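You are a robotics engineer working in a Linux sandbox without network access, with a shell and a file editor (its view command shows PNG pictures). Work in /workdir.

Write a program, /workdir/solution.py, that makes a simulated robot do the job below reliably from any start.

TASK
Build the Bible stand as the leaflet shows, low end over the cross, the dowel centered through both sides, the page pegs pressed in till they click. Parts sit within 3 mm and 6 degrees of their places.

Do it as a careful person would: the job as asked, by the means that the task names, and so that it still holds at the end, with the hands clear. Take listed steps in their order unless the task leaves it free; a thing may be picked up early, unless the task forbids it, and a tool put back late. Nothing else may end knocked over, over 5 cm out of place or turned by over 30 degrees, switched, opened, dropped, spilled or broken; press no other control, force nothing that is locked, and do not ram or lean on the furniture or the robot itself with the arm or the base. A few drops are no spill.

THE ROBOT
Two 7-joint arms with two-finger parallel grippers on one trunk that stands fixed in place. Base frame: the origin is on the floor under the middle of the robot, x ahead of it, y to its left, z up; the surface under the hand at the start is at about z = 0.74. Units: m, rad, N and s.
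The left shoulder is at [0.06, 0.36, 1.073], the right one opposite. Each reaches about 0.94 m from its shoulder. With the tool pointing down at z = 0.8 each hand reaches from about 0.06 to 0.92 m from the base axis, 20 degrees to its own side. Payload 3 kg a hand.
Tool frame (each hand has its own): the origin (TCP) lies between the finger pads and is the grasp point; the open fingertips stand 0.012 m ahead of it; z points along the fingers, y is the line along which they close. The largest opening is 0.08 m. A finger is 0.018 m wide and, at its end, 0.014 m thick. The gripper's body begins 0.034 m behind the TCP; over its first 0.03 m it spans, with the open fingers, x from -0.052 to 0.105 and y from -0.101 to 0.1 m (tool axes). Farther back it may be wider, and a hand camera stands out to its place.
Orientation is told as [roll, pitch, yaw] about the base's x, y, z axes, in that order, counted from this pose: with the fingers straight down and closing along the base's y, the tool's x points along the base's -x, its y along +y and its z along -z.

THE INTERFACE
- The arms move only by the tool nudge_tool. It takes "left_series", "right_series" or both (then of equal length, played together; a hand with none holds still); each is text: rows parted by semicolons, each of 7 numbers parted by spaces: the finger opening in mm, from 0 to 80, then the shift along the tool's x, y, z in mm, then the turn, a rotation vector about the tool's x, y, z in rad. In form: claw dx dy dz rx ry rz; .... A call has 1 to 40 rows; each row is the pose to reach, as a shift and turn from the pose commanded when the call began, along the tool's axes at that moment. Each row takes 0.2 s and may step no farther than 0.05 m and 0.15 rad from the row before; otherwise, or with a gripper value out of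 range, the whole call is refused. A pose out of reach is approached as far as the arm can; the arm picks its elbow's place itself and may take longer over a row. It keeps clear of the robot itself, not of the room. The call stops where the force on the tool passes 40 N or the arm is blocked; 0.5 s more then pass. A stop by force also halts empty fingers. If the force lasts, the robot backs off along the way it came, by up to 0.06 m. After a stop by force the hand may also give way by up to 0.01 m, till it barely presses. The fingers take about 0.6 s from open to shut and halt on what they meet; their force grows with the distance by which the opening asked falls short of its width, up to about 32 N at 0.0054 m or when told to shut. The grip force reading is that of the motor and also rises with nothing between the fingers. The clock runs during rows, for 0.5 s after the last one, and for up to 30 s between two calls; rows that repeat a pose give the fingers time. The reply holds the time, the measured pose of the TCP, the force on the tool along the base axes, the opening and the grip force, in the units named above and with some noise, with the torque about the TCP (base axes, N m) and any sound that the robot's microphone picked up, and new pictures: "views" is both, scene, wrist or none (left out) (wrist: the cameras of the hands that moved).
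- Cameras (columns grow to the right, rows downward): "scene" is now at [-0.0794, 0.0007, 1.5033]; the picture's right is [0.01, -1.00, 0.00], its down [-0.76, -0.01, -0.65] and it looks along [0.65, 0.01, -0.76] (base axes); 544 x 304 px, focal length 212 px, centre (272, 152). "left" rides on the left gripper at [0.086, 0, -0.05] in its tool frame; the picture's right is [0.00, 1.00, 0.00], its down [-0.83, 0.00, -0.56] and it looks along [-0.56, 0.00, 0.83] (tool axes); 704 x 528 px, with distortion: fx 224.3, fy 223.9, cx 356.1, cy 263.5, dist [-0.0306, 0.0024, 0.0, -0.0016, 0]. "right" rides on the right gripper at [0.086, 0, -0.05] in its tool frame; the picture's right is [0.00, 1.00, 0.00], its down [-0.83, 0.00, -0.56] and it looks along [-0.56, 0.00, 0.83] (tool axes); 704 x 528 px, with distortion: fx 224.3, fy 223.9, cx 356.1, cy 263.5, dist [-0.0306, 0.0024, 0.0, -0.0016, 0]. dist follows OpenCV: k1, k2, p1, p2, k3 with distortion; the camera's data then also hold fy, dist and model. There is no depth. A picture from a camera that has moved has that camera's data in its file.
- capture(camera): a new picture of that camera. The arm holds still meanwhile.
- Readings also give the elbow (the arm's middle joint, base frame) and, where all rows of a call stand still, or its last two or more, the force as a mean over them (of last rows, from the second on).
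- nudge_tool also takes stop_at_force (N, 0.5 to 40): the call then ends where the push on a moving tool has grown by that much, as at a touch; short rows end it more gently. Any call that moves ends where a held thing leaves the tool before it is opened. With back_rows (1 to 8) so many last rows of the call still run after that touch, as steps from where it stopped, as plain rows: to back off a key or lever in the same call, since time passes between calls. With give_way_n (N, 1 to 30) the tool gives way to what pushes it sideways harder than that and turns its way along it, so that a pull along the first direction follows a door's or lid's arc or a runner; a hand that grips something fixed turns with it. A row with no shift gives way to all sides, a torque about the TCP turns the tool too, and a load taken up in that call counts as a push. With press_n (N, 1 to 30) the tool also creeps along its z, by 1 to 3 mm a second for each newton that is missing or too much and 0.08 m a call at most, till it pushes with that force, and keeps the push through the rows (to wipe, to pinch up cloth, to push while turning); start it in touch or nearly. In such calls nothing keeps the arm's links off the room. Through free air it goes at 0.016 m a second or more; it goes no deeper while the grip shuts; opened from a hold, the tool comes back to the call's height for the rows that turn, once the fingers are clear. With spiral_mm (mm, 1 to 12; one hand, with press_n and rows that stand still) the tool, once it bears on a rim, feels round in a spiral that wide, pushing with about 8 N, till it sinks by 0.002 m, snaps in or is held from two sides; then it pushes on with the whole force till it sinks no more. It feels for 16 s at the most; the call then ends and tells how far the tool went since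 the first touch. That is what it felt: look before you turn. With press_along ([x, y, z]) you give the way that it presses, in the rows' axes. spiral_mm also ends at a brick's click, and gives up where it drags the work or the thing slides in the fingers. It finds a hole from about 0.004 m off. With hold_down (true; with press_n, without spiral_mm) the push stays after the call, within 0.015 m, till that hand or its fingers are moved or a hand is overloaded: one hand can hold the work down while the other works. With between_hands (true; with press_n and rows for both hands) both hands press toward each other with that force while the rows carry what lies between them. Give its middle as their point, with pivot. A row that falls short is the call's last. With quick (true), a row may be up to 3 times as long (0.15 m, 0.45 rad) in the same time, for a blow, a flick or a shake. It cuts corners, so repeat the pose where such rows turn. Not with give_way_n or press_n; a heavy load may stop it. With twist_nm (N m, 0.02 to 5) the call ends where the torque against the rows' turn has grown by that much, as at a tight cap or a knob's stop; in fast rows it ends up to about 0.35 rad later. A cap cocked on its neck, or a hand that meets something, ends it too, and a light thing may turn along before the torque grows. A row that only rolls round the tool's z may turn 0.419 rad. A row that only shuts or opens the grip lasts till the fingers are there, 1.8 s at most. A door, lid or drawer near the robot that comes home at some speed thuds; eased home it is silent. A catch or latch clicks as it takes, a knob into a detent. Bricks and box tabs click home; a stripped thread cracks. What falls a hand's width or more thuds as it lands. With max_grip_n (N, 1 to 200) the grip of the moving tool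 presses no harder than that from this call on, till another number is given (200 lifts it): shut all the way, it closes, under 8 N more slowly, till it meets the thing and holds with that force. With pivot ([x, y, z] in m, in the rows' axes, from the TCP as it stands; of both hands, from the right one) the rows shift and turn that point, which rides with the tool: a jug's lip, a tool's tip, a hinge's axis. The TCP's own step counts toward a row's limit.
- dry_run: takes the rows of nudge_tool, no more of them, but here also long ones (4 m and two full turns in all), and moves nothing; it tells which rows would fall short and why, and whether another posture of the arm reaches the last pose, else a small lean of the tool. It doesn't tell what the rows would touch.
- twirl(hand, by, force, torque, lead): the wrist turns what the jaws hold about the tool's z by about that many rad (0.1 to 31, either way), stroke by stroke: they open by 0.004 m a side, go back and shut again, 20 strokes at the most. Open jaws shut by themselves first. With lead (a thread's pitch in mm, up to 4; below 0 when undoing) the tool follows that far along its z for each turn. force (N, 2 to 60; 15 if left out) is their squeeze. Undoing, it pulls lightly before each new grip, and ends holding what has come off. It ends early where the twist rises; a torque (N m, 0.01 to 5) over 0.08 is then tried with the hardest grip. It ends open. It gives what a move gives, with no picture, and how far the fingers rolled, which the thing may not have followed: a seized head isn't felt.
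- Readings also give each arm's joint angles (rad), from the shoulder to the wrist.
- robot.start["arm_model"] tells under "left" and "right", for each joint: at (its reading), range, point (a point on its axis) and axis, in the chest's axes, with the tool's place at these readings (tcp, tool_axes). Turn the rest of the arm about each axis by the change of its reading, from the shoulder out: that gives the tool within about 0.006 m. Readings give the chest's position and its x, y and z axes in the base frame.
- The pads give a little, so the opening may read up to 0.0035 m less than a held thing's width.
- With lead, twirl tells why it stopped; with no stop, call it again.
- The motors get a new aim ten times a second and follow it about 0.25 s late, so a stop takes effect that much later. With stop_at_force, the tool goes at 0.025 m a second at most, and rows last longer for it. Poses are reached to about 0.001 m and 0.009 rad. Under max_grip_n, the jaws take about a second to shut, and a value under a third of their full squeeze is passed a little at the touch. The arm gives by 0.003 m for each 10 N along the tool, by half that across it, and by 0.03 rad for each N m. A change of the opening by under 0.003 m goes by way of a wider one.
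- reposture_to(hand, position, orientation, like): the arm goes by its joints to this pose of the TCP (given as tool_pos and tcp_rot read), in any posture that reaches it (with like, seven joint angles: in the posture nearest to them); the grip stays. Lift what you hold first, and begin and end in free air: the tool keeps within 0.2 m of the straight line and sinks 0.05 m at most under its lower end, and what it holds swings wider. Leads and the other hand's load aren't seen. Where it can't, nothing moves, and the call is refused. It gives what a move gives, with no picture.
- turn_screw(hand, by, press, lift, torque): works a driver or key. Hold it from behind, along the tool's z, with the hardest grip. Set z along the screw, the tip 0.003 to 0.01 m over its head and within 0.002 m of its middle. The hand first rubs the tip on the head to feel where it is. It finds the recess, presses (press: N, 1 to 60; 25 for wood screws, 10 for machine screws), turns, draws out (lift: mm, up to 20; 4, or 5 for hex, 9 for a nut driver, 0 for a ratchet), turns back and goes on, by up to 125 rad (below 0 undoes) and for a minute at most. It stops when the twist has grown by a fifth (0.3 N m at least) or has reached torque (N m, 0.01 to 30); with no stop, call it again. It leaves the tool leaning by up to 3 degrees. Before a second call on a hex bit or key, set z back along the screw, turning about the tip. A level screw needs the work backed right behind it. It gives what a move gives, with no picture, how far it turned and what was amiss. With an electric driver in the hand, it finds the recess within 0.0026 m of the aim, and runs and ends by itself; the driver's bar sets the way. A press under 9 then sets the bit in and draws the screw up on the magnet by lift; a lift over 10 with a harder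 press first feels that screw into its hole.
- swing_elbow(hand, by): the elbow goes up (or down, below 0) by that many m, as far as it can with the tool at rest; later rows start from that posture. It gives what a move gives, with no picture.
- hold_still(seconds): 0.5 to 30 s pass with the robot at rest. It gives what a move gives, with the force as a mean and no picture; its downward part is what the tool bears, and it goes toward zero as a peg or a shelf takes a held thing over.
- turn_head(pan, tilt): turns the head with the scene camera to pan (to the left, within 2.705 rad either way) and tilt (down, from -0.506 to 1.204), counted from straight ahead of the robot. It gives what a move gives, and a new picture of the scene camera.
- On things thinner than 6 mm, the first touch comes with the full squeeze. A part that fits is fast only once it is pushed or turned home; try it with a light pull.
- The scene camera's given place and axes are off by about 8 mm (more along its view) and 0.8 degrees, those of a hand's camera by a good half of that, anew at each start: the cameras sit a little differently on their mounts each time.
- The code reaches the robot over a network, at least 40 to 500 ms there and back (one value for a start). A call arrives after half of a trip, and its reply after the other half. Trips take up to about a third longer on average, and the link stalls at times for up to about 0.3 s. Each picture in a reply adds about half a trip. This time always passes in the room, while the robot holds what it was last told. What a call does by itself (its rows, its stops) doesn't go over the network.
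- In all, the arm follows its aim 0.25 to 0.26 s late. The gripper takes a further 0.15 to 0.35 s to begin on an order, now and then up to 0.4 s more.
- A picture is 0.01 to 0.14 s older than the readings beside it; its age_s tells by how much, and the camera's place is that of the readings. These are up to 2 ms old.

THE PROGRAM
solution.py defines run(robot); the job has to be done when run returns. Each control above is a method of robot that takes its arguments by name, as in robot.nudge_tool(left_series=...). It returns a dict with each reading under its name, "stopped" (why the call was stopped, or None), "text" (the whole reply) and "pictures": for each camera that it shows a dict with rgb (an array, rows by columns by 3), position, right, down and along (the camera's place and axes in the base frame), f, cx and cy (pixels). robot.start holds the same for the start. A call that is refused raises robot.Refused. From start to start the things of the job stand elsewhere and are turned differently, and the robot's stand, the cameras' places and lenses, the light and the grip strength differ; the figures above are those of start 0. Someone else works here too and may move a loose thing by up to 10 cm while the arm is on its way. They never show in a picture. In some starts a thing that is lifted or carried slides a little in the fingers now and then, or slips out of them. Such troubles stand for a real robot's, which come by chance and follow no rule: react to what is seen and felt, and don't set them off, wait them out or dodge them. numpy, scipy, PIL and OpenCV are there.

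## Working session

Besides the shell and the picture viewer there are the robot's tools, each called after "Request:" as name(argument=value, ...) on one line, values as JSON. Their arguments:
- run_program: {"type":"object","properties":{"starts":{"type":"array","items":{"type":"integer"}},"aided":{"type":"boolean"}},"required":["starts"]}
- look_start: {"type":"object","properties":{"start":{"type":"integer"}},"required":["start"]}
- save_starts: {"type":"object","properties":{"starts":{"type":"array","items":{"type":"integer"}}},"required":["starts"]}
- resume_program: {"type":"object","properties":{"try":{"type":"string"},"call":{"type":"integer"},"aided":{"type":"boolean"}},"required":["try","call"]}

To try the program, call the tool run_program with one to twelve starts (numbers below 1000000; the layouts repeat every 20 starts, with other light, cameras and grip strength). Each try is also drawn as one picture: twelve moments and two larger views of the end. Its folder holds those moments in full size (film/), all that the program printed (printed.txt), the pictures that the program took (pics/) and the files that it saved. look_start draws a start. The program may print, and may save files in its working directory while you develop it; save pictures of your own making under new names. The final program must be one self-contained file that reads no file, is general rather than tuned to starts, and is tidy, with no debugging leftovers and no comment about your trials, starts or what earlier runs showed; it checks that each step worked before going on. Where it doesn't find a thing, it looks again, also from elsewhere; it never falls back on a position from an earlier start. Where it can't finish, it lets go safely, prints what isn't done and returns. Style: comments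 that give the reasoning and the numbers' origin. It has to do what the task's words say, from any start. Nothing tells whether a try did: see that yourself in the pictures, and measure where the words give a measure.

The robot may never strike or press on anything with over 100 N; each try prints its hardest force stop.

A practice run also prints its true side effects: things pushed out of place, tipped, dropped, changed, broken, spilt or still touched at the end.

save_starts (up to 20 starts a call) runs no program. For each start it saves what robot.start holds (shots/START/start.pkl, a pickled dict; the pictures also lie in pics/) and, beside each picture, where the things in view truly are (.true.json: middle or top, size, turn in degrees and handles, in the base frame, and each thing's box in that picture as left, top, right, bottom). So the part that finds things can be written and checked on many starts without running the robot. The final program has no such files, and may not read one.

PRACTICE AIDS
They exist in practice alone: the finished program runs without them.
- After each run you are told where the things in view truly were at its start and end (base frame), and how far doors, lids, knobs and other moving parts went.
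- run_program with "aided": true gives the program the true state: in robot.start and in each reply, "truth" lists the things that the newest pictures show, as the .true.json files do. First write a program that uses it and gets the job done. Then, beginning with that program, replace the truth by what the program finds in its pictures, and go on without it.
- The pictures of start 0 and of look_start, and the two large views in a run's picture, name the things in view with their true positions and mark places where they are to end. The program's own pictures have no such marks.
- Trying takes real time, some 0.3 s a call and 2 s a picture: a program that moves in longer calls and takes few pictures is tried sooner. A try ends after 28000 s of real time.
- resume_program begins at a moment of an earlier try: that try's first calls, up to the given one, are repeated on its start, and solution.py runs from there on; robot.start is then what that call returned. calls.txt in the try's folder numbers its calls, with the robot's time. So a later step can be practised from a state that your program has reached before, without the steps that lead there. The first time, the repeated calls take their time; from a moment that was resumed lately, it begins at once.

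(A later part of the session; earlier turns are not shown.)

```bash
cd /workdir && ls -la . src dev runs && cat src/a_geom.py src/b_parts.py
```

```text
.:
total 36
drwxr-xr-x  8 agent agent 4096 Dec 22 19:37 .
drwxr-xr-x 22 root  root  4096 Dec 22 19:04 ..
drwxr-xr-x  2 agent agent 4096 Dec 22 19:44 dev
drwxr-xr-x  2 agent agent 4096 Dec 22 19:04 pics
drwxr-xr-x  7 agent agent 4096 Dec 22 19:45 runs
drwxr-xr-x 22 agent agent 4096 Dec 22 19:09 shots
-rw-r--r--  1 agent agent 3700 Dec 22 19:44 solution.py
drwxr-xr-x  2 agent agent 4096 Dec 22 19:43 src
drwxr-xr-x  3 agent agent 4096 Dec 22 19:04 start0

dev:
total 11976
drwxr-xr-x 2 agent agent    4096 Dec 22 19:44 .
drwxr-xr-x 8 agent agent    4096 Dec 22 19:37 ..
-rw-r--r-- 1 agent agent  958928 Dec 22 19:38 a.png
-rw-r--r-- 1 agent agent 1268719 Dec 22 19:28 b.png
-rw-r--r-- 1 agent agent 2603788 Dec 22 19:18 c.png
-rw-r--r-- 1 agent agent     224 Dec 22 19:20 c0.npy
-rw-r--r-- 1 agent agent     293 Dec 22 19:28 c0.pkl
-rw-r--r-- 1 agent agent    2901 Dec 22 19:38 dv.py
-rw-r--r-- 1 agent agent     944 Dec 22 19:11 e1.py
-rw-r--r-- 1 agent agent    2607 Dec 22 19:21 e2.py
-rw-r--r-- 1 agent agent    1300 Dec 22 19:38 e3.py
-rw-r--r-- 1 agent agent     946 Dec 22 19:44 e4.py
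-rw-r--r-- 1 agent agent    2754 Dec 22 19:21 lib0.py
-rw-r--r-- 1 agent agent 3615683 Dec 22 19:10 m_left.png
-rw-r--r-- 1 agent agent 3730727 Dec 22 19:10 m_right.png
-rw-r--r-- 1 agent agent     690 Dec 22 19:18 show.py
-rw-r--r-- 1 agent agent    1075 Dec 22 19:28 t1.py
-rw-r--r-- 1 agent agent    1298 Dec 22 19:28 t2.py
-rw-r--r-- 1 agent agent     818 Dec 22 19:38 t3.py
-rw-r--r-- 1 agent agent    2593 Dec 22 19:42 t4.py
-rw-r--r-- 1 agent agent    1100 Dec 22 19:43 t5.py
-rw-r--r-- 1 agent agent     660 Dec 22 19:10 tab.py
-rw-r--r-- 1 agent agent    4698 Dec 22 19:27 vis0.py

runs:
total 28
drwxr-xr-x 7 agent agent 4096 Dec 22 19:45 .
drwxr-xr-x 8 agent agent 4096 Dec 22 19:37 ..
drwxr-xr-x 3 agent agent 4096 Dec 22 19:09 002_start1
drwxr-xr-x 4 agent agent 4096 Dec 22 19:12 003_start0
drwxr-xr-x 4 agent agent 4096 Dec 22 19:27 004_start0
drwxr-xr-x 4 agent agent 4096 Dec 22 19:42 005_start0
drwxr-xr-x 4 agent agent 4096 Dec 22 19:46 006_start0

src:
total 32
drwxr-xr-x 2 agent agent 4096 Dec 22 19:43 .
drwxr-xr-x 8 agent agent 4096 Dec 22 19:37 ..
-rw-r--r-- 1 agent agent 6428 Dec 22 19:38 a_geom.py
-rw-r--r-- 1 agent agent 5135 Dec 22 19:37 b_parts.py
-rw-r--r-- 1 agent agent 7704 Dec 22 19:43 c_vision.py
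import cv2
import numpy as np
from scipy.spatial.transform import Rotation

MM = 1e-3
DEG = np.pi / 180
TABLE = 0.74
X, Y, Z = np.eye(3)


# --------------------------------------------------------------------------
# Poses are 4 x 4 matrices.
# --------------------------------------------------------------------------

def pose(position=(0, 0, 0), axes=None):
    T = np.eye(4)
    T[:3, 3] = position
    if axes is not None:
        T[:3, :3] = axes
    return T


def shift(x=0.0, y=0.0, z=0.0):
    return pose((x, y, z))


def turn(axis, angle):
    return pose(axes=cv2.Rodrigues(np.asarray(axis, float) * angle)[0])


def twist(six):
    """The pose given by a shift and a rotation vector."""
    return pose(six[:3], cv2.Rodrigues(np.asarray(six[3:], float))[0])


def untwist(T):
    return np.r_[T[:3, 3], Rotation.from_matrix(T[:3, :3]).as_rotvec()]


def inv(T):
    return pose(-T[:3, :3].T @ T[:3, 3], T[:3, :3].T)


def apply(T, points):
    return np.asarray(points, float) @ T[:3, :3].T + T[:3, 3]


def unit(v):
    return v / (np.linalg.norm(v, axis=-1, keepdims=True) + 1e-12)


def heading(v):
    return np.arctan2(v[1], v[0])


def wrap(angle):
    return (angle + np.pi) % (2 * np.pi) - np.pi


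def apart(A, B):
    """Distance and angle between two poses."""
    d = untwist(inv(A) @ B)
    return np.linalg.norm(d[:3]), np.linalg.norm(d[3:])


def between(A, B, share):
    return A @ twist(untwist(inv(A) @ B) * share)


# --------------------------------------------------------------------------
# Shapes: edges to look for, and convex blocks that hide things and may be hit.
# A block is six planes (outward normal, offset).
# --------------------------------------------------------------------------

def block(x0, x1, y0, y1, z0, z1, rise=0.0):
    """A box in mm; its top is z1 at x0 and climbs by `rise` per unit of x."""
    k = np.hypot(1, rise)
    planes = np.array([[-1, 0, 0, x0], [1, 0, 0, -x1], [0, -1, 0, y0], [0, 1, 0, -y1], [0, 0, -1, z0],
                       [-rise / k, 0, 1 / k, (rise * x0 - z1) / k]], float)
    return planes * [1, 1, 1, MM]


def placed(blocks, T):
    return np.asarray(blocks) @ inv(T)


def clearance(points, blocks):
    """Lower bound of the distance of the points from the blocks."""
    if not len(blocks):
        return 1.0
    return (blocks[..., :3] @ points.T + blocks[..., 3:]).max(1).min()


def hidden(eye, points, blocks, slack=0.4 * MM):
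    """Which points the blocks hide from the eye (ray clipping; grazing by `slack` is free)."""
    if not len(blocks):
        return np.zeros(len(points), bool)
    start = (blocks[..., :3] @ eye + blocks[..., 3] + slack)[..., None]
    rate = blocks[..., :3] @ (points - eye).T
    cut = -start / np.where(np.abs(rate) < 1e-12, 1e-12, rate)
    enter = np.where(rate < 0, cut, 0).max(1)
    leave = np.where(rate >= 0, cut, 1).min(1)
    return (enter < leave).any(0)


class Shape:
    """Edge samples of a part in its own frame. Sizes are given in mm."""

    def __init__(self, name, blocks):
        self.name, self.blocks = name, np.array(blocks)
        self.samples = np.zeros((0, 4, 3))      # point, tangent, the normals of its two faces
        self.labels = []
        self.rings = np.zeros((0, 3))           # turned parts: height, radius, slope of the outline

    def line(self, a, b, n1, n2, label, step=3.0):
        a, b = np.array(a, float), np.array(b, float)
        length = np.linalg.norm(b - a)
        if length < 4:
            return
        # 1.5 mm from the corners, where edges run together in the picture.
        share = np.linspace(1.5, length - 1.5, max(3, round(length / step))) / length
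        rows = [[(a + (b - a) * s) * MM, (b - a) / length, n1, n2] for s in share]
        self.samples = np.concatenate([self.samples, rows])
        self.labels += [label] * len(rows)

    def loop(self, corners, normal, label, step=3.0):
        """A mark or an opening on one face."""
        for i, a in enumerate(corners):
            self.line(a, corners[(i + 1) % len(corners)], normal, normal, f"{label}{i}", step)

    def circle(self, centre, radius, normal, label, rim=False, count=20):
        """The mouth of a hole, or with `rim` the end of a cylinder."""
        u = unit(np.cross(normal, [0.3, 0.5, 0.8]))
        v = np.cross(normal, u)
        for a in np.arange(count) * 2 * np.pi / count:
            out = u * np.cos(a) + v * np.sin(a)
            row = [(centre + radius * out) * MM, np.cross(normal, out), normal, out if rim else normal]
            self.samples = np.concatenate([self.samples, [row]])
            self.labels.append(label)

    def board(self, outline, thickness, step=3.0):
        """A board cut to an anticlockwise (x, z) outline, with y across it."""
        P = np.array([[x, 0, z] for x, z in outline], float)
        normals = [np.cross(Y, unit(b - a)) for a, b in zip(P, np.roll(P, -1, 0))]
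        h = Y * thickness / 2
        for i, (a, b) in enumerate(zip(P, np.roll(P, -1, 0))):
            for side in (-1, 1):
                self.line(a + side * h, b + side * h, normals[i], side * Y, f"e{i}", step)
            self.line(a - h, a + h, normals[i], normals[i - 1], f"c{i}", 1.5)

    def edges(self, eye):
        """Points and tangents of the edges that face an eye (in the part's frame), and their labels."""
        point, tangent, n1, n2 = self.samples.transpose(1, 0, 2)
        look = unit(eye - point)
        keep = np.maximum((look * n1).sum(1), (look * n2).sum(1)) > 0.12
        point, tangent, labels = point[keep], tangent[keep], np.array(self.labels)[keep]
        if not len(self.rings):
            keep = ~hidden(eye, point, self.blocks)
            return point[keep], tangent[keep], labels[keep]
        # The outline of a turned part is where the line of sight touches each ring.
        z, r, slope = self.rings.T
        cos = (r + slope * (eye[2] - z)) / max(np.hypot(eye[0], eye[1]), 1e-6)
        seen = np.abs(cos) < 0.95
        for side in (-1, 1):
            a = heading(eye) + side * np.arccos(cos[seen])
            out = np.c_[np.cos(a), np.sin(a), 0 * a]
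            point = np.r_[point, out * r[seen, None] + Z * z[seen, None]]
            tangent = np.r_[tangent, unit(out * slope[seen, None] + Z)]
            labels = np.r_[labels, ["outline"] * seen.sum()]
        keep = ~hidden(eye, point, self.blocks, slack=1.5 * MM)
        return point[keep], tangent[keep], labels[keep]


# --------------------------------------------------------------------------
# The kit, in mm, measured in close pictures.
# --------------------------------------------------------------------------

SLOT_Y = 65.0           # the sides stand this far from the middle of the plinth
TAB = 13.5              # the tab under a side
NOTCHES = (-58.0, -18.0, 20.0, 58.0)    # along a side: the ledge's, then the three rails'
NOTCH_DEPTH = 18.5      # under the sloped edge
LAP = 14.0              # depth of the notches in a rail and in the ledge
HOLE = np.array([36.0, 0.0, 33.5])      # the dowel's hole in a side
PEG_Y = 40.0            # the holes in the ledge
PIN = 10.0


def slope_top(x):
    """Height of a side's sloped edge over its shoulders."""
    return 81.0 + 0.6 * x


def make_plinth():
    """Origin in the middle of the top, x away from the cross."""
    s = Shape("plinth", [block(-80, 80, -100, 100, -22, 0)])
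    s.board([(-80, -22), (80, -22), (80, 0), (-80, 0)], 200, step=4)
    for y in (-SLOT_Y, SLOT_Y):
        s.loop([(-45.6, y - 5.1, 0), (45.6, y - 5.1, 0), (45.6, y + 5.1, 0), (-45.6, y + 5.1, 0)], Z, f"slot{y:+.0f}_")
    half = [(-71, 2.6), (-47.5, 2.6), (-47.5, 12), (-42.3, 12), (-42.3, 2.6), (-33, 2.6)]
    s.loop([(x, y, 0) for x, y in half] + [(x, -y, 0) for x, y in half[::-1]], Z, "cross", step=1.5)
    return s


def make_side():
    """Origin between the shoulders, x toward the high end."""
    outline = [(-75, 0), (-45, 0), (-45, -TAB), (45, -TAB), (45, 0), (75, 0), (75, slope_top(75))]
    blocks, right = [block(-45, 45, -4.5, 4.5, -TAB, 1)], 75
    for x in NOTCHES[::-1]:
        half = 6.6 if x == NOTCHES[0] else 5.1
        a, b, floor = x + half, x - half, slope_top(x) - NOTCH_DEPTH
        outline += [(a, slope_top(a)), (a, floor), (b, floor), (b, slope_top(b))]
        blocks += [block(a, right, -4.5, 4.5, 0, slope_top(a), 0.6), block(b - 1, a + 1, -4.5, 4.5, 0, floor)]
        right = b
    s = Shape("side", blocks + [block(-75, right, -4.5, 4.5, 0, slope_top(-75), 0.6)])
    s.board(outline + [(-75, slope_top(-75))], 9)
    for side in (-1, 1):
        s.circle(HOLE + side * 4.5 * Y, 5.6, side * Y, "hole")
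    return s


def make_bar(name, height, thickness):
    """A rail or the ledge. Origin in the middle of the top, x along it."""
    h, low, lap = thickness / 2, -height, LAP - height
    s = Shape(name, [block(-100, 100, -h, h, lap, 0)] +
              [block(a, b, -h, h, low, lap + 1) for a, b in ((-100, -70.2), (-59.8, 59.8), (70.2, 100))])
    s.board([(-100, low), (-70.2, low), (-70.2, lap), (-59.8, lap), (-59.8, low), (59.8, low), (59.8, lap),
             (70.2, lap), (70.2, low), (100, low), (100, 0), (-100, 0)], thickness, step=4)
    return s


def make_ledge():
    s = make_bar("ledge", 54, 12)
    for x in (-PEG_Y, PEG_Y):
        s.circle(X * x, 3.3, Z, f"hole{x:+.0f}")
    return s


def make_dowel():
    """Origin in the middle, z along it."""
    s = Shape("dowel", [block(-5, 5, -5, 5, -90, 90)])
    s.rings = np.array([(z * MM, 5 * MM, 0) for z in np.linspace(-85, 85, 58)])
    for end in (-1, 1):
        s.circle(Z * 90 * end, 3.5, Z * end, f"end{end}", rim=True, count=16)
    return s


def make_peg():
    """Origin at the shoulder over the pin, z toward the knob."""
    s = Shape("peg", [block(-5.7, 5.7, -5.7, 5.7, 0, 25), block(-2.2, 2.2, -2.2, 2.2, -PIN, 1)])
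    s.rings = np.array([(z * MM, 5.75 * MM, 0) for z in np.linspace(1.5, 15, 10)] +
                       [(z * MM, 2.25 * MM, 0) for z in np.linspace(-8, -1.5, 6)] +
                       [(z * MM, 5.75 * MM, 0) for z in (21.5, 22.5)])
    s.circle(Z * 0.0, 5.75, -Z, "shoulder", rim=True, count=16)
    s.circle(Z * -PIN, 1.6, -Z, "tip", rim=True, count=10)
    s.circle(Z * 24.3, 5.0, Z, "top", rim=True, count=16)
    return s


PLINTH, SIDE, RAIL, LEDGE = make_plinth(), make_side(), make_bar("rail", 30, 9), make_ledge()
DOWEL, PEG = make_dowel(), make_peg()


# --------------------------------------------------------------------------
# The hand, in its tool frame: the given sizes, filled in from pictures of it.
# --------------------------------------------------------------------------

DOWN = pose(axes=np.diag([-1.0, 1.0, -1.0]))    # the tool at roll = pitch = yaw = 0
LENS = pose((0.086, 0, -0.05), [[0, -0.8268, -0.5625], [1, 0, 0], [0, -0.5625, 0.8268]])


def hand_boxes(opening):
    """Boxes in mm: body, flange, rear box, camera, its stalk, wrist, then each finger in four steps."""
    boxes = [(-22, 22, -103, 103, -108, -34), (-31, 31, -35, 35, -110, -60), (-53, -25, -18, 18, -82, -42),
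             (74, 112, -16, 16, -84, -47), (30, 85, -6, 6, -98, -72), (-46, 46, -92, 92, -150, -108),
             (-48, 48, -48, 48, -260, -150)]
    h = opening / 2
    for x, inner, outer, z0, z1 in ((9, 0, 14.5, -7, 11.5), (10, 5, 20, -14, -7), (10.5, 9, 25, -21, -14),
                                    (11, 12, 26.5, -34, -21)):
        boxes += [(-x, x, h + inner, h + outer, z0, z1), (-x, x, -h - outer, -h - inner, z0, z1)]
    return boxes


def hand_blocks(opening):
    return np.array([block(*b) for b in hand_boxes(opening)])
```

```bash
cd /workdir && cat src/c_vision.py dev/dv.py dev/lib0.py
```

```text
# --------------------------------------------------------------------------
# Seeing: the known shapes are fitted to the edges in the pictures.
# --------------------------------------------------------------------------

class View:
    """A picture, the pose of its camera, and what of the hands is in its way."""

    def __init__(self, picture, hand, eye, blockers):
        self.hand, self.eye, self.blockers = hand, eye, blockers
        self.focal = np.array([picture["f"], picture.get("fy", picture["f"])])
        self.centre = np.array([picture["cx"], picture["cy"]]) - 0.5     # given from the corner of a pixel
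        self.dist = np.array(picture.get("dist", np.zeros(5)), float)
        self.image = cv2.GaussianBlur(np.asarray(picture["rgb"], np.float32), (0, 0), 0.6)

    def pixels(self, points):
        """Pixels of points in the camera's frame, by OpenCV's lens model."""
        depth = np.maximum(points[..., 2], 1e-3)
        x, y = np.clip(points[..., 0] / depth, -2.2, 2.2), np.clip(points[..., 1] / depth, -2.2, 2.2)
        k1, k2, p1, p2, k3 = self.dist
        r2 = x * x + y * y
        g = 1 + r2 * (k1 + r2 * (k2 + r2 * k3))
        return np.stack([x * g + 2 * p1 * x * y + p2 * (r2 + 2 * x * x),
                         y * g + p1 * (r2 + 2 * y * y) + 2 * p2 * x * y], -1) * self.focal + self.centre

    def project(self, points):
        return self.pixels(apply(inv(self.eye), points))

    def inside(self, uv, margin=5):
        rows, columns = self.image.shape[:2]
        return ((uv > margin) & (uv < [columns - margin, rows - margin])).all(-1)

    def edge_strength(self, uv, normal, reach):
        """Colour change per pixel along each normal, in half pixels from -reach to reach, and the brightness."""
        steps = np.arange(-2 * reach - 1, 2 * reach + 2) * 0.5
        along = normal[:, ::-1] * [1, -1]
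        colour = 0
        for t in (-1.2, 0, 1.2):
            at = ((uv + t * along)[:, None] + steps[:, None] * normal[:, None]).astype(np.float32)
            colour += cv2.remap(self.image, at, None, cv2.INTER_CUBIC, borderMode=cv2.BORDER_REPLICATE) / 3
        return np.linalg.norm(colour[:, 2:] - colour[:, :-2], axis=2), colour[:, 1:-1].mean(2)


class Sight:
    """One shape in one view. `place(x)` is its pose, and `eye(x)` the camera's, for the unknowns x."""

    def __init__(self, view, shape, place, blockers=(), eye=None):
        self.view, self.shape, self.place = view, shape, place
        self.eye = eye or (lambda x: view.eye)
        self.blockers = np.concatenate([view.blockers, np.reshape(blockers, (-1, 6, 4))])

    def measure(self, x, reach):
        """For the visible edge samples: how they move with x, and the edges found within `reach` pixels."""
        T, eye = self.place(x), self.eye(x)
        point, tangent, label = self.shape.edges(apply(inv(T), eye[:3, 3]))
        to_camera = inv(eye) @ T
        uv = self.view.pixels(apply(to_camera, point))
        along = self.view.pixels(apply(to_camera, point + MM * tangent)) - uv
        keep = self.view.inside(uv) & (np.linalg.norm(along, axis=1) > 0.2)
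        keep[keep] = ~hidden(eye[:3, 3], apply(T, point[keep]), self.blockers, slack=-0.7 * MM)
        self.uv, self.label, point = uv[keep], label[keep], point[keep]
        self.point = point
        self.normal = unit(along[keep])[:, ::-1] * [1, -1]
        if not keep.any():
            return np.zeros((0, len(x))), np.zeros((0, 4 * reach + 1)), np.zeros((0, 4 * reach + 1))
        moved = [self.view.pixels(apply(inv(self.eye(x + d)) @ self.place(x + d), point)) for d in 1e-5 * np.eye(len(x))]
        rates = ((np.array(moved) - self.uv) * self.normal).sum(2).T / 1e-5
        return (rates, *self.view.edge_strength(self.uv, self.normal, reach))


def find_peaks(strength, brightness):
    """Place (pixels from the middle) and quality (0 to 1) of each peak of the edge strength."""
    left, mid, right = strength[:, :-2], strength[:, 1:-1], strength[:, 2:]
    fine = 0.5 * (left - right) / np.minimum(left - 2 * mid + right, -1e-6)
    place = (np.arange(mid.shape[1]) - mid.shape[1] // 2 + np.clip(fine, -0.5, 0.5)) * 0.5
    # Grain and wood figure give about 1.5 levels a pixel, more where it is bright.
    floor = 2.5 + 0.03 * brightness[:, 1:-1]
    return place, np.where((mid > left) & (mid >= right), mid ** 2 / (mid ** 2 + floor ** 2), 0)


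class Fit:
    """Finds the unknowns x that lay the sights' edges on the pictures' edges.

    `spread` is the standard deviation of x known beforehand. A random search over
    that range picks the right edges, then least squares gives a fraction of a pixel.
    `support` is the share of the visible edge length that was found.
    """

    def __init__(self, sights, spread, search=True):
        self.sights, self.spread = sights, np.array(spread, float)
        self.x = np.zeros(len(self.spread))
        self.support, self.count, self.error = 0.0, 0, self.spread
        if not self.measure(2):
            return
        if search:
            self.search()
        for width in (1.5, 0.8, 0.6):
            if self.measure(4):
                self.refine(width)

    def measure(self, reach):
        self.rates, strength, brightness = map(np.concatenate, zip(*(s.measure(self.x, reach) for s in self.sights)))
        self.count = len(self.rates)
        if self.count >= 8:
            self.place, self.quality = find_peaks(strength, brightness)
        return self.count >= 8

    def search(self):
        reach = int(np.clip(2.5 * np.percentile(np.linalg.norm(self.rates * self.spread, axis=1), 85) + 2, 4, 40))
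        self.measure(reach)
        some = slice(None, None, max(1, self.count // 350))
        rates, quality = self.rates[some], np.pad(self.quality[some], ((0, 0), (6, 6)))
        row, middle = np.arange(len(rates)), quality.shape[1] // 2
        random = np.random.default_rng(0)
        # Later rounds try near the best guesses, in steps shaped by what moves the edges.
        step = np.linalg.cholesky(np.linalg.inv(rates.T @ rates / len(rates) + np.diag(4 / self.spread ** 2)))
        guesses = random.normal(size=(4000, len(self.x))) * self.spread
        for width in (max(reach / 8, 1.5), max(reach / 14, 1.1), 1.0, 0.7):
            blur = np.exp(-0.5 * (np.arange(-15, 16) * 0.5 / width) ** 2)
            table = np.minimum(cv2.filter2D(quality, -1, blur[None], borderType=cv2.BORDER_CONSTANT), 1)
            index = np.clip(np.rint(2 * guesses @ rates.T).astype(int) + middle, 0, 2 * middle)
            score = table[row, index].mean(1) - 0.004 * ((guesses / self.spread) ** 2).sum(1)
            best = guesses[np.argsort(-score)[:60]]
            near = np.repeat(best, 40, 0)
            guesses = np.r_[best, near + 0.8 * width * random.normal(size=near.shape) @ step.T]
        self.x = self.x + best[0]

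    def refine(self, width):
        row, step = np.arange(self.count), np.zeros(len(self.x))
        for _ in range(6):
            miss = self.place - (self.rates @ step)[:, None]
            weight = self.quality * np.exp(-0.5 * (miss / width) ** 2)
            pick = weight.argmax(1)
            self.miss, self.weight = miss[row, pick], weight[row, pick]
            # Neighbouring samples err together, so each counts as if good to 1 pixel only.
            normal = (self.rates.T * self.weight) @ self.rates + np.diag(1 / self.spread ** 2)
            pull = self.rates.T @ (self.weight * self.miss) - (self.x + step) / self.spread ** 2
            step = step + np.linalg.solve(normal, pull)
        self.x = self.x + step
        self.covariance = np.linalg.inv(normal)
        self.error = np.sqrt(np.diag(self.covariance))
        self.support = self.weight.mean()
import sys,glob,pickle,json
sys.path.insert(0,'/workdir/dev')
from vis0 import save,mont,rectify
for f in sorted(glob.glob('/workdir/src/[a-y]_*.py')): exec(compile(open(f).read(),f,'exec'))
np.set_printoptions(suppress=True,linewidth=200,precision=2)
def toolT(st,h): return pose(st[h+'_tool_pos'],Rotation.from_euler('xyz',st[h+'_tcp_rot']).as_matrix())@DOWN
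def givenT(d):
    u,_,vt=np.linalg.svd(np.array([d['right'],d['down'],d['along']]).T); return pose(d['position'],u@vt)
def oldsnaps(run,mode='given'):
    out=[]
    for f in sorted(glob.glob(run+'/snap_*.pkl')):
        r=pickle.load(open(f,'rb')); (h,d),=r['pictures'].items(); st=r['state']
        bl=np.concatenate([placed(np.delete(hand_blocks(st[k+'_gripper_width']*1000),[3,4] if k==h else [],0),toolT(st,k)) for k in ('left','right')])
        v=View(d,h,givenT(d) if mode=='given' else toolT(st,h)@LENS,bl); v.st=st; v.raw=v.eye.copy(); v.rgb=d['rgb']; v.tag=f[-20:]; v.given=givenT(d)
        out.append(v)
    return out
def draw(fit,sc=3,pad=25,only=None):
    ims={}; k=0; box={}
    for s in fit.sights:
        n=len(s.uv); v=s.view
        if id(v) not in ims: ims[id(v)]=cv2.resize((255*(np.clip(v.image,0,255)/255)**.75).astype(np.uint8),None,fx=sc,fy=sc,interpolation=cv2.INTER_CUBIC); box[id(v)]=[]
        im=ims[id(v)]; box[id(v)]+=list(s.uv)
        for uv,w in zip(s.uv,fit.weight[k:k+n] if hasattr(fit,'weight') else np.zeros(n)):
            cv2.circle(im,tuple(np.rint(((uv+.5)*sc-.5)*16).astype(int)),20,(0,255,0) if w>.4 else (255,0,255),-1,cv2.LINE_AA,4)
        k+=n
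    out=[]
    for i,im in ims.items():
        if not box[i]: continue
        b=np.array(box[i]); lo=np.maximum(b.min(0)-pad,0).astype(int)*sc; hi=(b.max(0)+pad).astype(int)*sc
        out.append(im[lo[1]:hi[1],lo[0]:hi[0]][::-1,::-1])
    return out
def label_offsets(f,shape=None,bysign=False,minw=3):
    rows={}; k=0
    for s in f.sights:
        n=len(s.uv)
        if shape is None or s.shape is shape:
            M=inv(s.eye(f.x))@s.place(f.x); uv=s.view.pixels(apply(M,s.point))
            J=np.array([((s.view.pixels(apply(M,s.point+1e-4*e))-uv)*s.normal).sum(1)*10 for e in np.eye(3)]).T
            q=f.quality[k:k+n]*np.exp(-.5*(f.place[k:k+n]/1.5)**2); i=q.argmax(1); r=np.arange(n)
            for l,j,m,w,p in zip(s.label,J,f.place[k:k+n][r,i],q[r,i],s.point):
                rows.setdefault(str(l)+(('+' if p[1]>0 else '-') if bysign else ''),[]).append((j,m,w,p))
        k+=n
    for l,v in rows.items():
        J=np.array([a[0] for a in v]); m=np.array([a[1] for a in v]); w0=w=np.array([a[2] for a in v])
        if w.sum()<minw: continue
        for _ in range(5):
            H=(J.T*w)@J+np.eye(3)*1.0; d=np.linalg.solve(H,J.T@(w*m)); w=w0*np.exp(-.5*((m-J@d)/.7)**2)
        print('  %-12s n=%4d w=%.2f at'%(l,len(v),w0.mean()),np.mean([a[3] for a in v],0)*1e3,'off',d,'sd',np.sqrt(np.diag(np.linalg.inv(H))))
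import numpy as np, cv2, pickle, time
from scipy.spatial.transform import Rotation as Rot
R0=np.diag([-1.,1.,-1.])
def rpy2R(r): return Rot.from_euler('xyz',r).as_matrix()@R0
def R2rpy(R): return Rot.from_matrix(R@R0.T).as_euler('xyz')
def Rz(a): return Rot.from_rotvec([0,0,a]).as_matrix()
def Ry(a): return Rot.from_rotvec([0,a,0]).as_matrix()
def Rx(a): return Rot.from_rotvec([a,0,0]).as_matrix()
CAMP=np.array([0.086,0,-0.05]); CAMA=np.array([-0.5625,0,0.8268])
D=np.radians
A=np.array
class Bot:
    def __init__(s,robot):
        s.r=robot; s.last=robot.start; s.open={'left':80,'right':80}; s.n=0
        s.cmd={h:s.pose(h) for h in s.open}
    def pose(s,h): return np.array(s.last[h+'_tool_pos']),rpy2R(s.last[h+'_tcp_rot'])
    def rows(s,h,wps,step=0.04,rstep=0.13):
        p0,Q0=s.cmd[h]; p,Q=p0,Q0; out=[]
        for (p1,Q1,o) in wps:
            rv=Rot.from_matrix(Q.T@Q1).as_rotvec()
            n=max(1,int(np.ceil(max(np.linalg.norm(p1-p)/step,np.linalg.norm(rv)/rstep))))
            for i in range(1,n+1):
                pi=p+(p1-p)*i/n; Qi=Q@Rot.from_rotvec(rv*i/n).as_matrix()
                out.append([o,*(Q0.T@(pi-p0)*1000),*Rot.from_matrix(Q0.T@Qi).as_rotvec()])
            p,Q=p1,Q1
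        return out
    def fmt(s,rows): return '; '.join('%.1f %.2f %.2f %.2f %.4f %.4f %.4f'%tuple(r) for r in rows)
    def move(s,h,p=None,Q=None,o=None,step=0.04,rstep=0.13,hold=2,**kw):
        p0,Q0=s.cmd[h]
        p=p0 if p is None else np.array(p,float); Q=Q0 if Q is None else Q
        if o is not None: s.open[h]=o
        rows=s.rows(h,[(p,Q,s.open[h])],step,rstep)
        rows+= [rows[-1]]*hold
        s.last=s.r.nudge_tool(**{h+'_series':s.fmt(rows[:40])},views='none',**kw)
        a,B=s.pose(h)
        s.cmd[h]=(p,Q) if not s.last['stopped'] and np.linalg.norm(a-p)<0.008 else (a,B)
        extra=[l for l in s.last['text'].split('\n') if not l.startswith(('t:','left_','right_','chest','head','left joints','right joints'))]
        print('move',h,np.round(p,4),'err',np.round((a-p)*1000,1),np.round(Rot.from_matrix(B@Q.T).as_rotvec(),3),'F',s.last[h+'_wrist_force'],'w',s.last[h+'_gripper_width'],s.last[h+'_gripper_force'],'t',s.last['t'],s.last['stopped'] or '',extra or '')
        return s.last
    def rel(s,h,d,**kw): return s.move(h,s.cmd[h][0]+np.array(d),**kw)
    def snap(s,h,tag=''):
        r=s.r.capture(camera=h); s.n+=1
        r=dict(r); r['state']={k:v for k,v in s.last.items() if k!='pictures'}
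        pickle.dump(r,open('snap_%03d_%s.pkl'%(s.n,tag),'wb'))
        return r
    def look(s,h,target,dist,yaw,elev,tag=''):
        pitch=elev-np.arctan2(0.8268,0.5625)
        Q=Rz(yaw)@Ry(pitch)@R0
        c=np.array(target)-dist*(Q@CAMA)
        s.move(h,c-Q@CAMP,Q)
        return s.snap(h,tag)
```

View /workdir/start0/pics/000_scene.png

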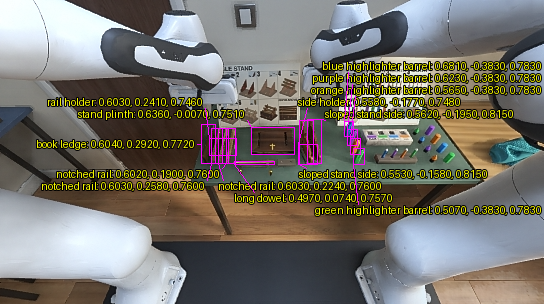

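View /workdir/start0/pics/000_right.png

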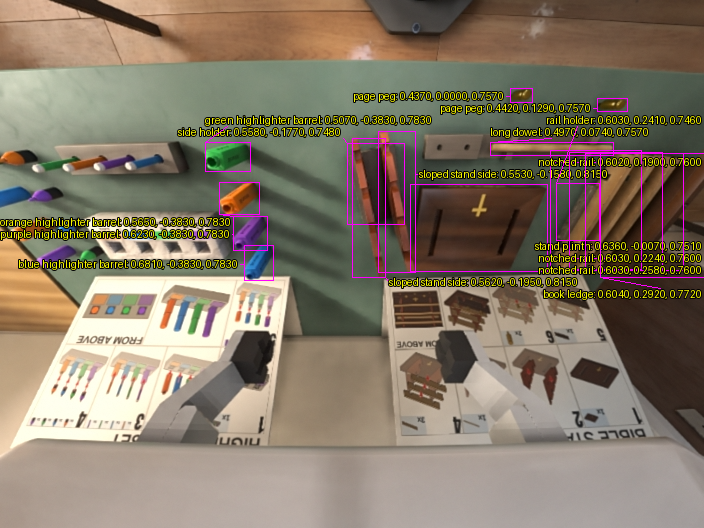

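```bash
cd /workdir && cat dev/t4.py dev/vis0.py dev/tab.py && cat shots/0/pics/*right*.true.json 2>/dev/null | head -c 5000; ls shots/0 shots/0/pics
```

```text
from dv import *
from scipy.optimize import least_squares
sift=cv2.SIFT_create(contrastThreshold=0.015,enable_precise_upscale=True)
S=oldsnaps('runs/005_start0','read')
for h in ('right','left'):
    V=[v for v in S if v.hand==h][:13]; F=[]
    for v in V:
        m=np.full(v.rgb.shape[:2],255,np.uint8); m[425:]=0; m[320:,130:285]=0; m[320:,415:570]=0
        k,d=sift.detectAndCompute(cv2.cvtColor(v.rgb,cv2.COLOR_RGB2GRAY),m); F.append((np.array([a.pt for a in k]),d))
    M=[]
    for i in range(len(V)):
        for j in range(i):
            g=np.array([(a.queryIdx,a.trainIdx) for a,b in cv2.BFMatcher().knnMatch(F[i][1],F[j][1],k=2) if a.distance<0.75*b.distance])
            if len(g)>5: M.append([i,j,F[i][0][g[:,0]],F[j][0][g[:,1]]])
    def rays(v,uv,intr):
        K=np.array([[v.focal[0]*(1+intr[0]),0,v.centre[0]+intr[2]*224],[0,v.focal[1]*(1+intr[1]),v.centre[1]+intr[3]*224],[0,0,1]])
        if not len(uv): return np.zeros((0,3))
        n=cv2.undistortPointsIter(uv[:,None],K,v.dist+np.r_[intr[4],0,0,0,0],None,None,(3,20,1e-9))[:,0]; return unit(np.c_[n,np.ones(len(n))])
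    def res(c,mode,split=False):
        E=[(v.raw if mode=='read' else v.given)@twist(c[:6]) for v in V]; intr=np.r_[c[6:],np.zeros(5)]; out=[]
        for i,j,a,b in M:
            ra,rb=rays(V[i],a,intr)@E[i][:3,:3].T,rays(V[j],b,intr)@E[j][:3,:3].T; t=E[i][:3,3]-E[j][:3,3]
            na=np.cross(t,rb); nb=np.cross(t,ra)
            out.append(224*np.sum(ra*na,1)/np.sqrt(np.sum(na*na,1)+np.sum(nb*nb,1)+1e-12))
        return out if split else np.concatenate(out)
    c=np.zeros(6)
    for th in (6,2,1.2):
        for m,r in zip(M,res(c,'read',True)):
            k=np.abs(r)<th; m[2]=m[2][k]; m[3]=m[3][k]
        c=least_squares(res,c,loss='cauchy',f_scale=.4,x_scale=.01,args=('read',)).x
    for mode in ('read','given'):
        for n in (0,5):
            o=least_squares(res,np.r_[c,np.zeros(n)],loss='cauchy',f_scale=.4,x_scale=.01,args=(mode,))
            print(h,mode,len(o.fun),'med %.4f'%np.median(np.abs(o.fun)),o.x*1e3,np.sqrt(np.diag(np.linalg.inv(o.jac.T@o.jac)))*300)
    P0=shift(.636,-.007,.762)@turn(Z,.9*DEG)
    for mode in ('read','given'):
        sights=[Sight(v,PLINTH,lambda x:P0@twist(x[:6]),eye=lambda x,v=v:(v.raw if mode=='read' else v.given)@twist(c+x[6:])) for v in V]
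        f=Fit(sights,[.002,.002,.002,.0003,.0003,.01]+[.002]*3+[.005]*3)
        print(' edge',mode,h,'sup %.3f rms %.3f'%(f.support,np.sqrt(np.average(f.miss**2,weights=f.weight))),f.count,f.x[:6]*1e3,(f.x[6:]+c)*1e3)
        if mode=='read' and h=='left': label_offsets(f,bysign=True)
import numpy as np, cv2, json, glob
from scipy.spatial.transform import Rotation as Rot
from scipy.optimize import least_squares
class Cam:
    def __init__(s,d,rgb,corr=None):
        s.rgb=rgb; s.d=d
        R=np.array([d['right'],d['down'],d['along']],float).T
        u,_,vt=np.linalg.svd(R); s.R0=u@vt; s.p0=np.array(d['position'],float)
        s.fx=d['f']; s.fy=d.get('fy',d['f']); s.cx=d['cx']; s.cy=d['cy']; s.dist=np.array(d.get('dist',[0]*5),float)
        s.set(np.zeros(6) if corr is None else corr)
    def set(s,c):
        s.p=s.p0+s.R0@c[:3]; s.R=s.R0@Rot.from_rotvec(c[3:6]).as_matrix()
    def proj(s,P):
        q=(np.asarray(P,float)-s.p)@s.R; z=np.maximum(q[...,2],1e-3); x=q[...,0]/z; y=q[...,1]/z
        k1,k2,p1,p2,k3=s.dist; r2=x*x+y*y; g=1+r2*(k1+r2*(k2+r2*k3))
        return np.stack([s.fx*(x*g+2*p1*x*y+p2*(r2+2*x*x))+s.cx,s.fy*(y*g+p1*(r2+2*y*y)+2*p2*x*y)+s.cy],-1)
    def ray(s,uv):
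        uv=np.asarray(uv,float); xd=(uv[...,0]-s.cx)/s.fx; yd=(uv[...,1]-s.cy)/s.fy; x,y=xd.copy(),yd.copy()
        k1,k2,p1,p2,k3=s.dist
        for _ in range(12):
            r2=x*x+y*y; g=1+r2*(k1+r2*(k2+r2*k3))
            x,y=(xd-2*p1*x*y-p2*(r2+2*x*x))/g,(yd-p1*(r2+2*y*y)-2*p2*x*y)/g
        d=np.stack([x,y,np.ones_like(x)],-1)@s.R.T
        return d/np.linalg.norm(d,axis=-1,keepdims=True)
def load(f,corr=None):
    f=f.replace('.png','').replace('.json','')
    return Cam(json.load(open(f+'.json')),cv2.imread(f+'.png')[...,::-1].copy(),corr)
def rectify(c,o,ex,ey,xr,yr,s=6,grid=10):
    xs=np.arange(xr[0]*s,xr[1]*s)/s; ys=np.arange(yr[1]*s,yr[0]*s,-1)/s
    P=np.array(o)+xs[None,:,None]*1e-3*np.array(ex)+ys[:,None,None]*1e-3*np.array(ey)
    uv=c.proj(P).astype(np.float32)
    im=cv2.remap(c.rgb,uv[...,0],uv[...,1],cv2.INTER_CUBIC)
    im=(255*(im/255.)**0.7).astype(np.uint8)
    if grid:
        ov=im.copy()
        for x in range(int(np.ceil(xr[0]/grid))*grid,int(xr[1]),grid):
            X=int((x-xr[0])*s); cv2.line(ov,(X,0),(X,im.shape[0]),(0,255,255),1); cv2.putText(im,str(x),(X+2,12),0,0.4,(255,255,0),1);cv2.putText(ov,str(x),(X+2,12),0,0.4,(255,255,0),1)
        for y in range(int(np.ceil(yr[0]/grid))*grid,int(yr[1]),grid):
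            Y=int((yr[1]-y)*s); cv2.line(ov,(0,Y),(im.shape[1],Y),(0,255,255),1); cv2.putText(im,str(y),(2,Y-2),0,0.4,(255,255,0),1);cv2.putText(ov,str(y),(2,Y-2),0,0.4,(255,255,0),1)
        im=cv2.addWeighted(im,0.7,ov,0.3,0)
    return im
def save(f,im): cv2.imwrite(f,np.ascontiguousarray(im[...,::-1]))
def sift_cal(cams,verbose=True):
    sift=cv2.SIFT_create(contrastThreshold=0.02,enable_precise_upscale=True)
    F=[]
    for c in cams:
        m=np.full(c.rgb.shape[:2],255,np.uint8); m[430:]=0; m[325:,130:280]=0; m[325:,420:570]=0
        k,d=sift.detectAndCompute(cv2.cvtColor(c.rgb,cv2.COLOR_RGB2GRAY),m); F.append((np.array([a.pt for a in k]),d))
    M=[]
    for i in range(len(cams)):
        for j in range(i):
            ms=cv2.BFMatcher().knnMatch(F[i][1],F[j][1],k=2)
            g=[(a.queryIdx,a.trainIdx) for a,b in ms if a.distance<0.75*b.distance]
            if len(g)>5 and np.linalg.norm(cams[i].p-cams[j].p)>0.02:
                g=np.array(g); M.append([i,j,F[i][0][g[:,0]],F[j][0][g[:,1]]])
    def res(c,split=False):
        for k in cams:k.set(c)
        out=[]
        for i,j,a,b in M:
            ra,rb=cams[i].ray(a),cams[j].ray(b); t=cams[i].p-cams[j].p
            na=np.cross(t,rb); nb=np.cross(t,ra)
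            out.append(224*np.sum(ra*na,1)/np.sqrt(np.sum(na*na,1)+np.sum(nb*nb,1)+1e-12))
        return out if split else np.concatenate(out)
    c=np.zeros(6)
    for th in (6,2,1):
        for m,r in zip(M,res(c,True)):
            k=np.abs(r)<th; m[2]=m[2][k]; m[3]=m[3][k]
        o=least_squares(res,c,loss='cauchy',f_scale=th/3,x_scale=[.005]*3+[.01]*3); c=o.x
    r=res(c); sd=np.sqrt(np.diag(np.linalg.inv(o.jac.T@o.jac)))*r.std()
    if verbose: print(len(r),'rms',r.std(),np.round(c*1000,2),np.round(sd*1000,2))
    return c
import pickle
def snap(f,corr=None):
    r=pickle.load(open(f,'rb')); (h,d),=r['pictures'].items()
    c=Cam(d,d['rgb'],None if corr is None else corr[h]); c.hand=h; c.state=r.get('state'); c.truth=r.get('truth'); return c
def snaps(run,pat='',corr=None): return [snap(f,corr) for f in sorted(glob.glob(run+'/snap_*%s*.pkl'%pat))]
def mont(ims,cols,f,sc=1):
    ims=[cv2.resize(np.ascontiguousarray(i),None,fx=sc,fy=sc,interpolation=cv2.INTER_CUBIC if sc>1 else cv2.INTER_AREA) for i in ims]
    h=max(i.shape[0] for i in ims); w=max(i.shape[1] for i in ims)
    M=np.zeros((h*((len(ims)+cols-1)//cols),w*cols,3),np.uint8)
    for k,i in enumerate(ims): M[(k//cols)*h:(k//cols)*h+i.shape[0],(k%cols)*w:(k%cols)*w+i.shape[1]]=i
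    save(f,M)
import json,pickle
for s in range(20):
    seen={}
    for c in ['scene','left','right']:
        d=json.load(open(f'shots/{s}/pics/000_{c}.true.json'))
        for t in d['things']:
            seen[(t['name'],tuple(t.get('centre',t.get('top',[]))))]=t
    st=pickle.load(open(f'shots/{s}/start.pkl','rb'))
    print('==',s,end=' ')
    for k in sorted(seen):
        t=seen[k]
        if 'highl' in t['name'] : continue
        if 'yaw' not in t: print('\n   ??',t); continue
        c=t['centre']
        print(t['name'].split()[-1][:4],'(%d,%d,%d)'%(c[0]*1000,c[1]*1000,c[2]*1000),int(t['yaw']),('T%s'%t['tilt']) if t['tilt'] else '',end='| ')
    print()
{"time_s": 0.0, "things": [{"name": "stand plinth", "centre": [0.636, -0.007, 0.751], "size": [0.2, 0.16, 0.022], "yaw": -89.0, "tilt": 0, "foot_top_z": [0.74, 0.762], "box": [410, 184, 547, 271]}, {"name": "sloped stand side", "centre": [0.553, -0.158, 0.815], "size": [0.009, 0.15, 0.14], "yaw": -76.0, "tilt": 0, "foot_top_z": [0.745, 0.884], "box": [378, 131, 415, 272]}, {"name": "sloped stand side", "centre": [0.562, -0.195, 0.815], "size": [0.009, 0.15, 0.14], "yaw": -76.0, "tilt": 0, "foot_top_z": [0.745, 0.884], "box": [352, 138, 385, 277]}, {"name": "notched rail", "centre": [0.602, 0.19, 0.76], "size": [0.2, 0.009, 0.03], "yaw": -1.0, "tilt": 0, "foot_top_z": [0.745, 0.775], "box": [550, 150, 641, 269]}, {"name": "notched rail", "centre": [0.603, 0.224, 0.76], "size": [0.2, 0.009, 0.03], "yaw": -1.0, "tilt": 0, "foot_top_z": [0.745, 0.775], "box": [569, 152, 662, 270]}, {"name": "notched rail", "centre": [0.603, 0.258, 0.76], "size": [0.2, 0.009, 0.03], "yaw": -1.0, "tilt": 0, "foot_top_z": [0.745, 0.775], "box": [585, 153, 683, 270]}, {"name": "book ledge", "centre": [0.604, 0.292, 0.772], "size": [0.2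, 0.012, 0.054], "yaw": -1.0, "tilt": 0, "foot_top_z": [0.745, 0.799], "box": [600, 153, 721, 277]}, {"name": "long dowel", "centre": [0.497, 0.074, 0.757], "size": [0.18, 0.01, 0.01], "yaw": -89.0, "tilt": 0, "foot_top_z": [0.752, 0.762], "box": [490, 142, 613, 155]}, {"name": "page peg", "centre": [0.437, 0.0, 0.757], "size": [0.012, 0.012, 0.035], "yaw": -53.0, "tilt": 0, "foot_top_z": [0.74, 0.775], "box": [510, 88, 532, 102]}, {"name": "page peg", "centre": [0.442, 0.129, 0.757], "size": [0.012, 0.012, 0.035], "yaw": 55.0, "tilt": 0, "foot_top_z": [0.74, 0.775], "box": [597, 98, 627, 111]}, {"name": "side holder", "centre": [0.558, -0.177, 0.748], "size": [0.11, 0.07, 0.017], "yaw": 14.0, "tilt": 0, "foot_top_z": [0.74, 0.757], "box": [347, 143, 404, 224]}, {"name": "orange highlighter barrel", "centre": [0.565, -0.383, 0.783], "size": [0.022, 0.022, 0.086], "yaw": -78.0, "tilt": 0, "foot_top_z": [0.74, 0.826], "box": [219, 182, 259, 214]}, {"name": "green highlighter barrel", "centre": [0.507, -0.383, 0.783], "size": [0.022, 0.022, 0.086], "yaw": -99.0, "tilt": 0, "foot_top_z": [0.74, 0.826], "box": [205, 142, 250, 171]}, {"name": "rail holder", "centre": [0.603, 0.241, 0.746], "size": [0.1, 0.134, 0.013], "yaw": -1.0, "tilt": 0, "foot_top_z": [0.74, 0.753], "box": [556, 183, 599, 240]}, {"name": "purple highlighter barrel", "centre": [0.623, -0.383, 0.783], "size": [0.022, 0.022, 0.086], "yaw": -84.0, "tilt": 0, "foot_top_z": [0.74, 0.826], "box": [233, 216, 267, 250]}, {"name": "blue highlighter barrel", "centre": [0.681, -0.383, 0.783], "size": [0.022, 0.022, 0.086], "yaw": -87.0, "tilt": 0, "foot_top_z": [0.74, 0.826], "box": [244, 245, 273, 280]}]}shots/0:
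pics
start.pkl

shots/0/pics:
000_left.json
000_left.png
000_left.true.json
000_right.json
000_right.png
000_right.true.json
000_scene.json
000_scene.png
000_scene.true.json
```

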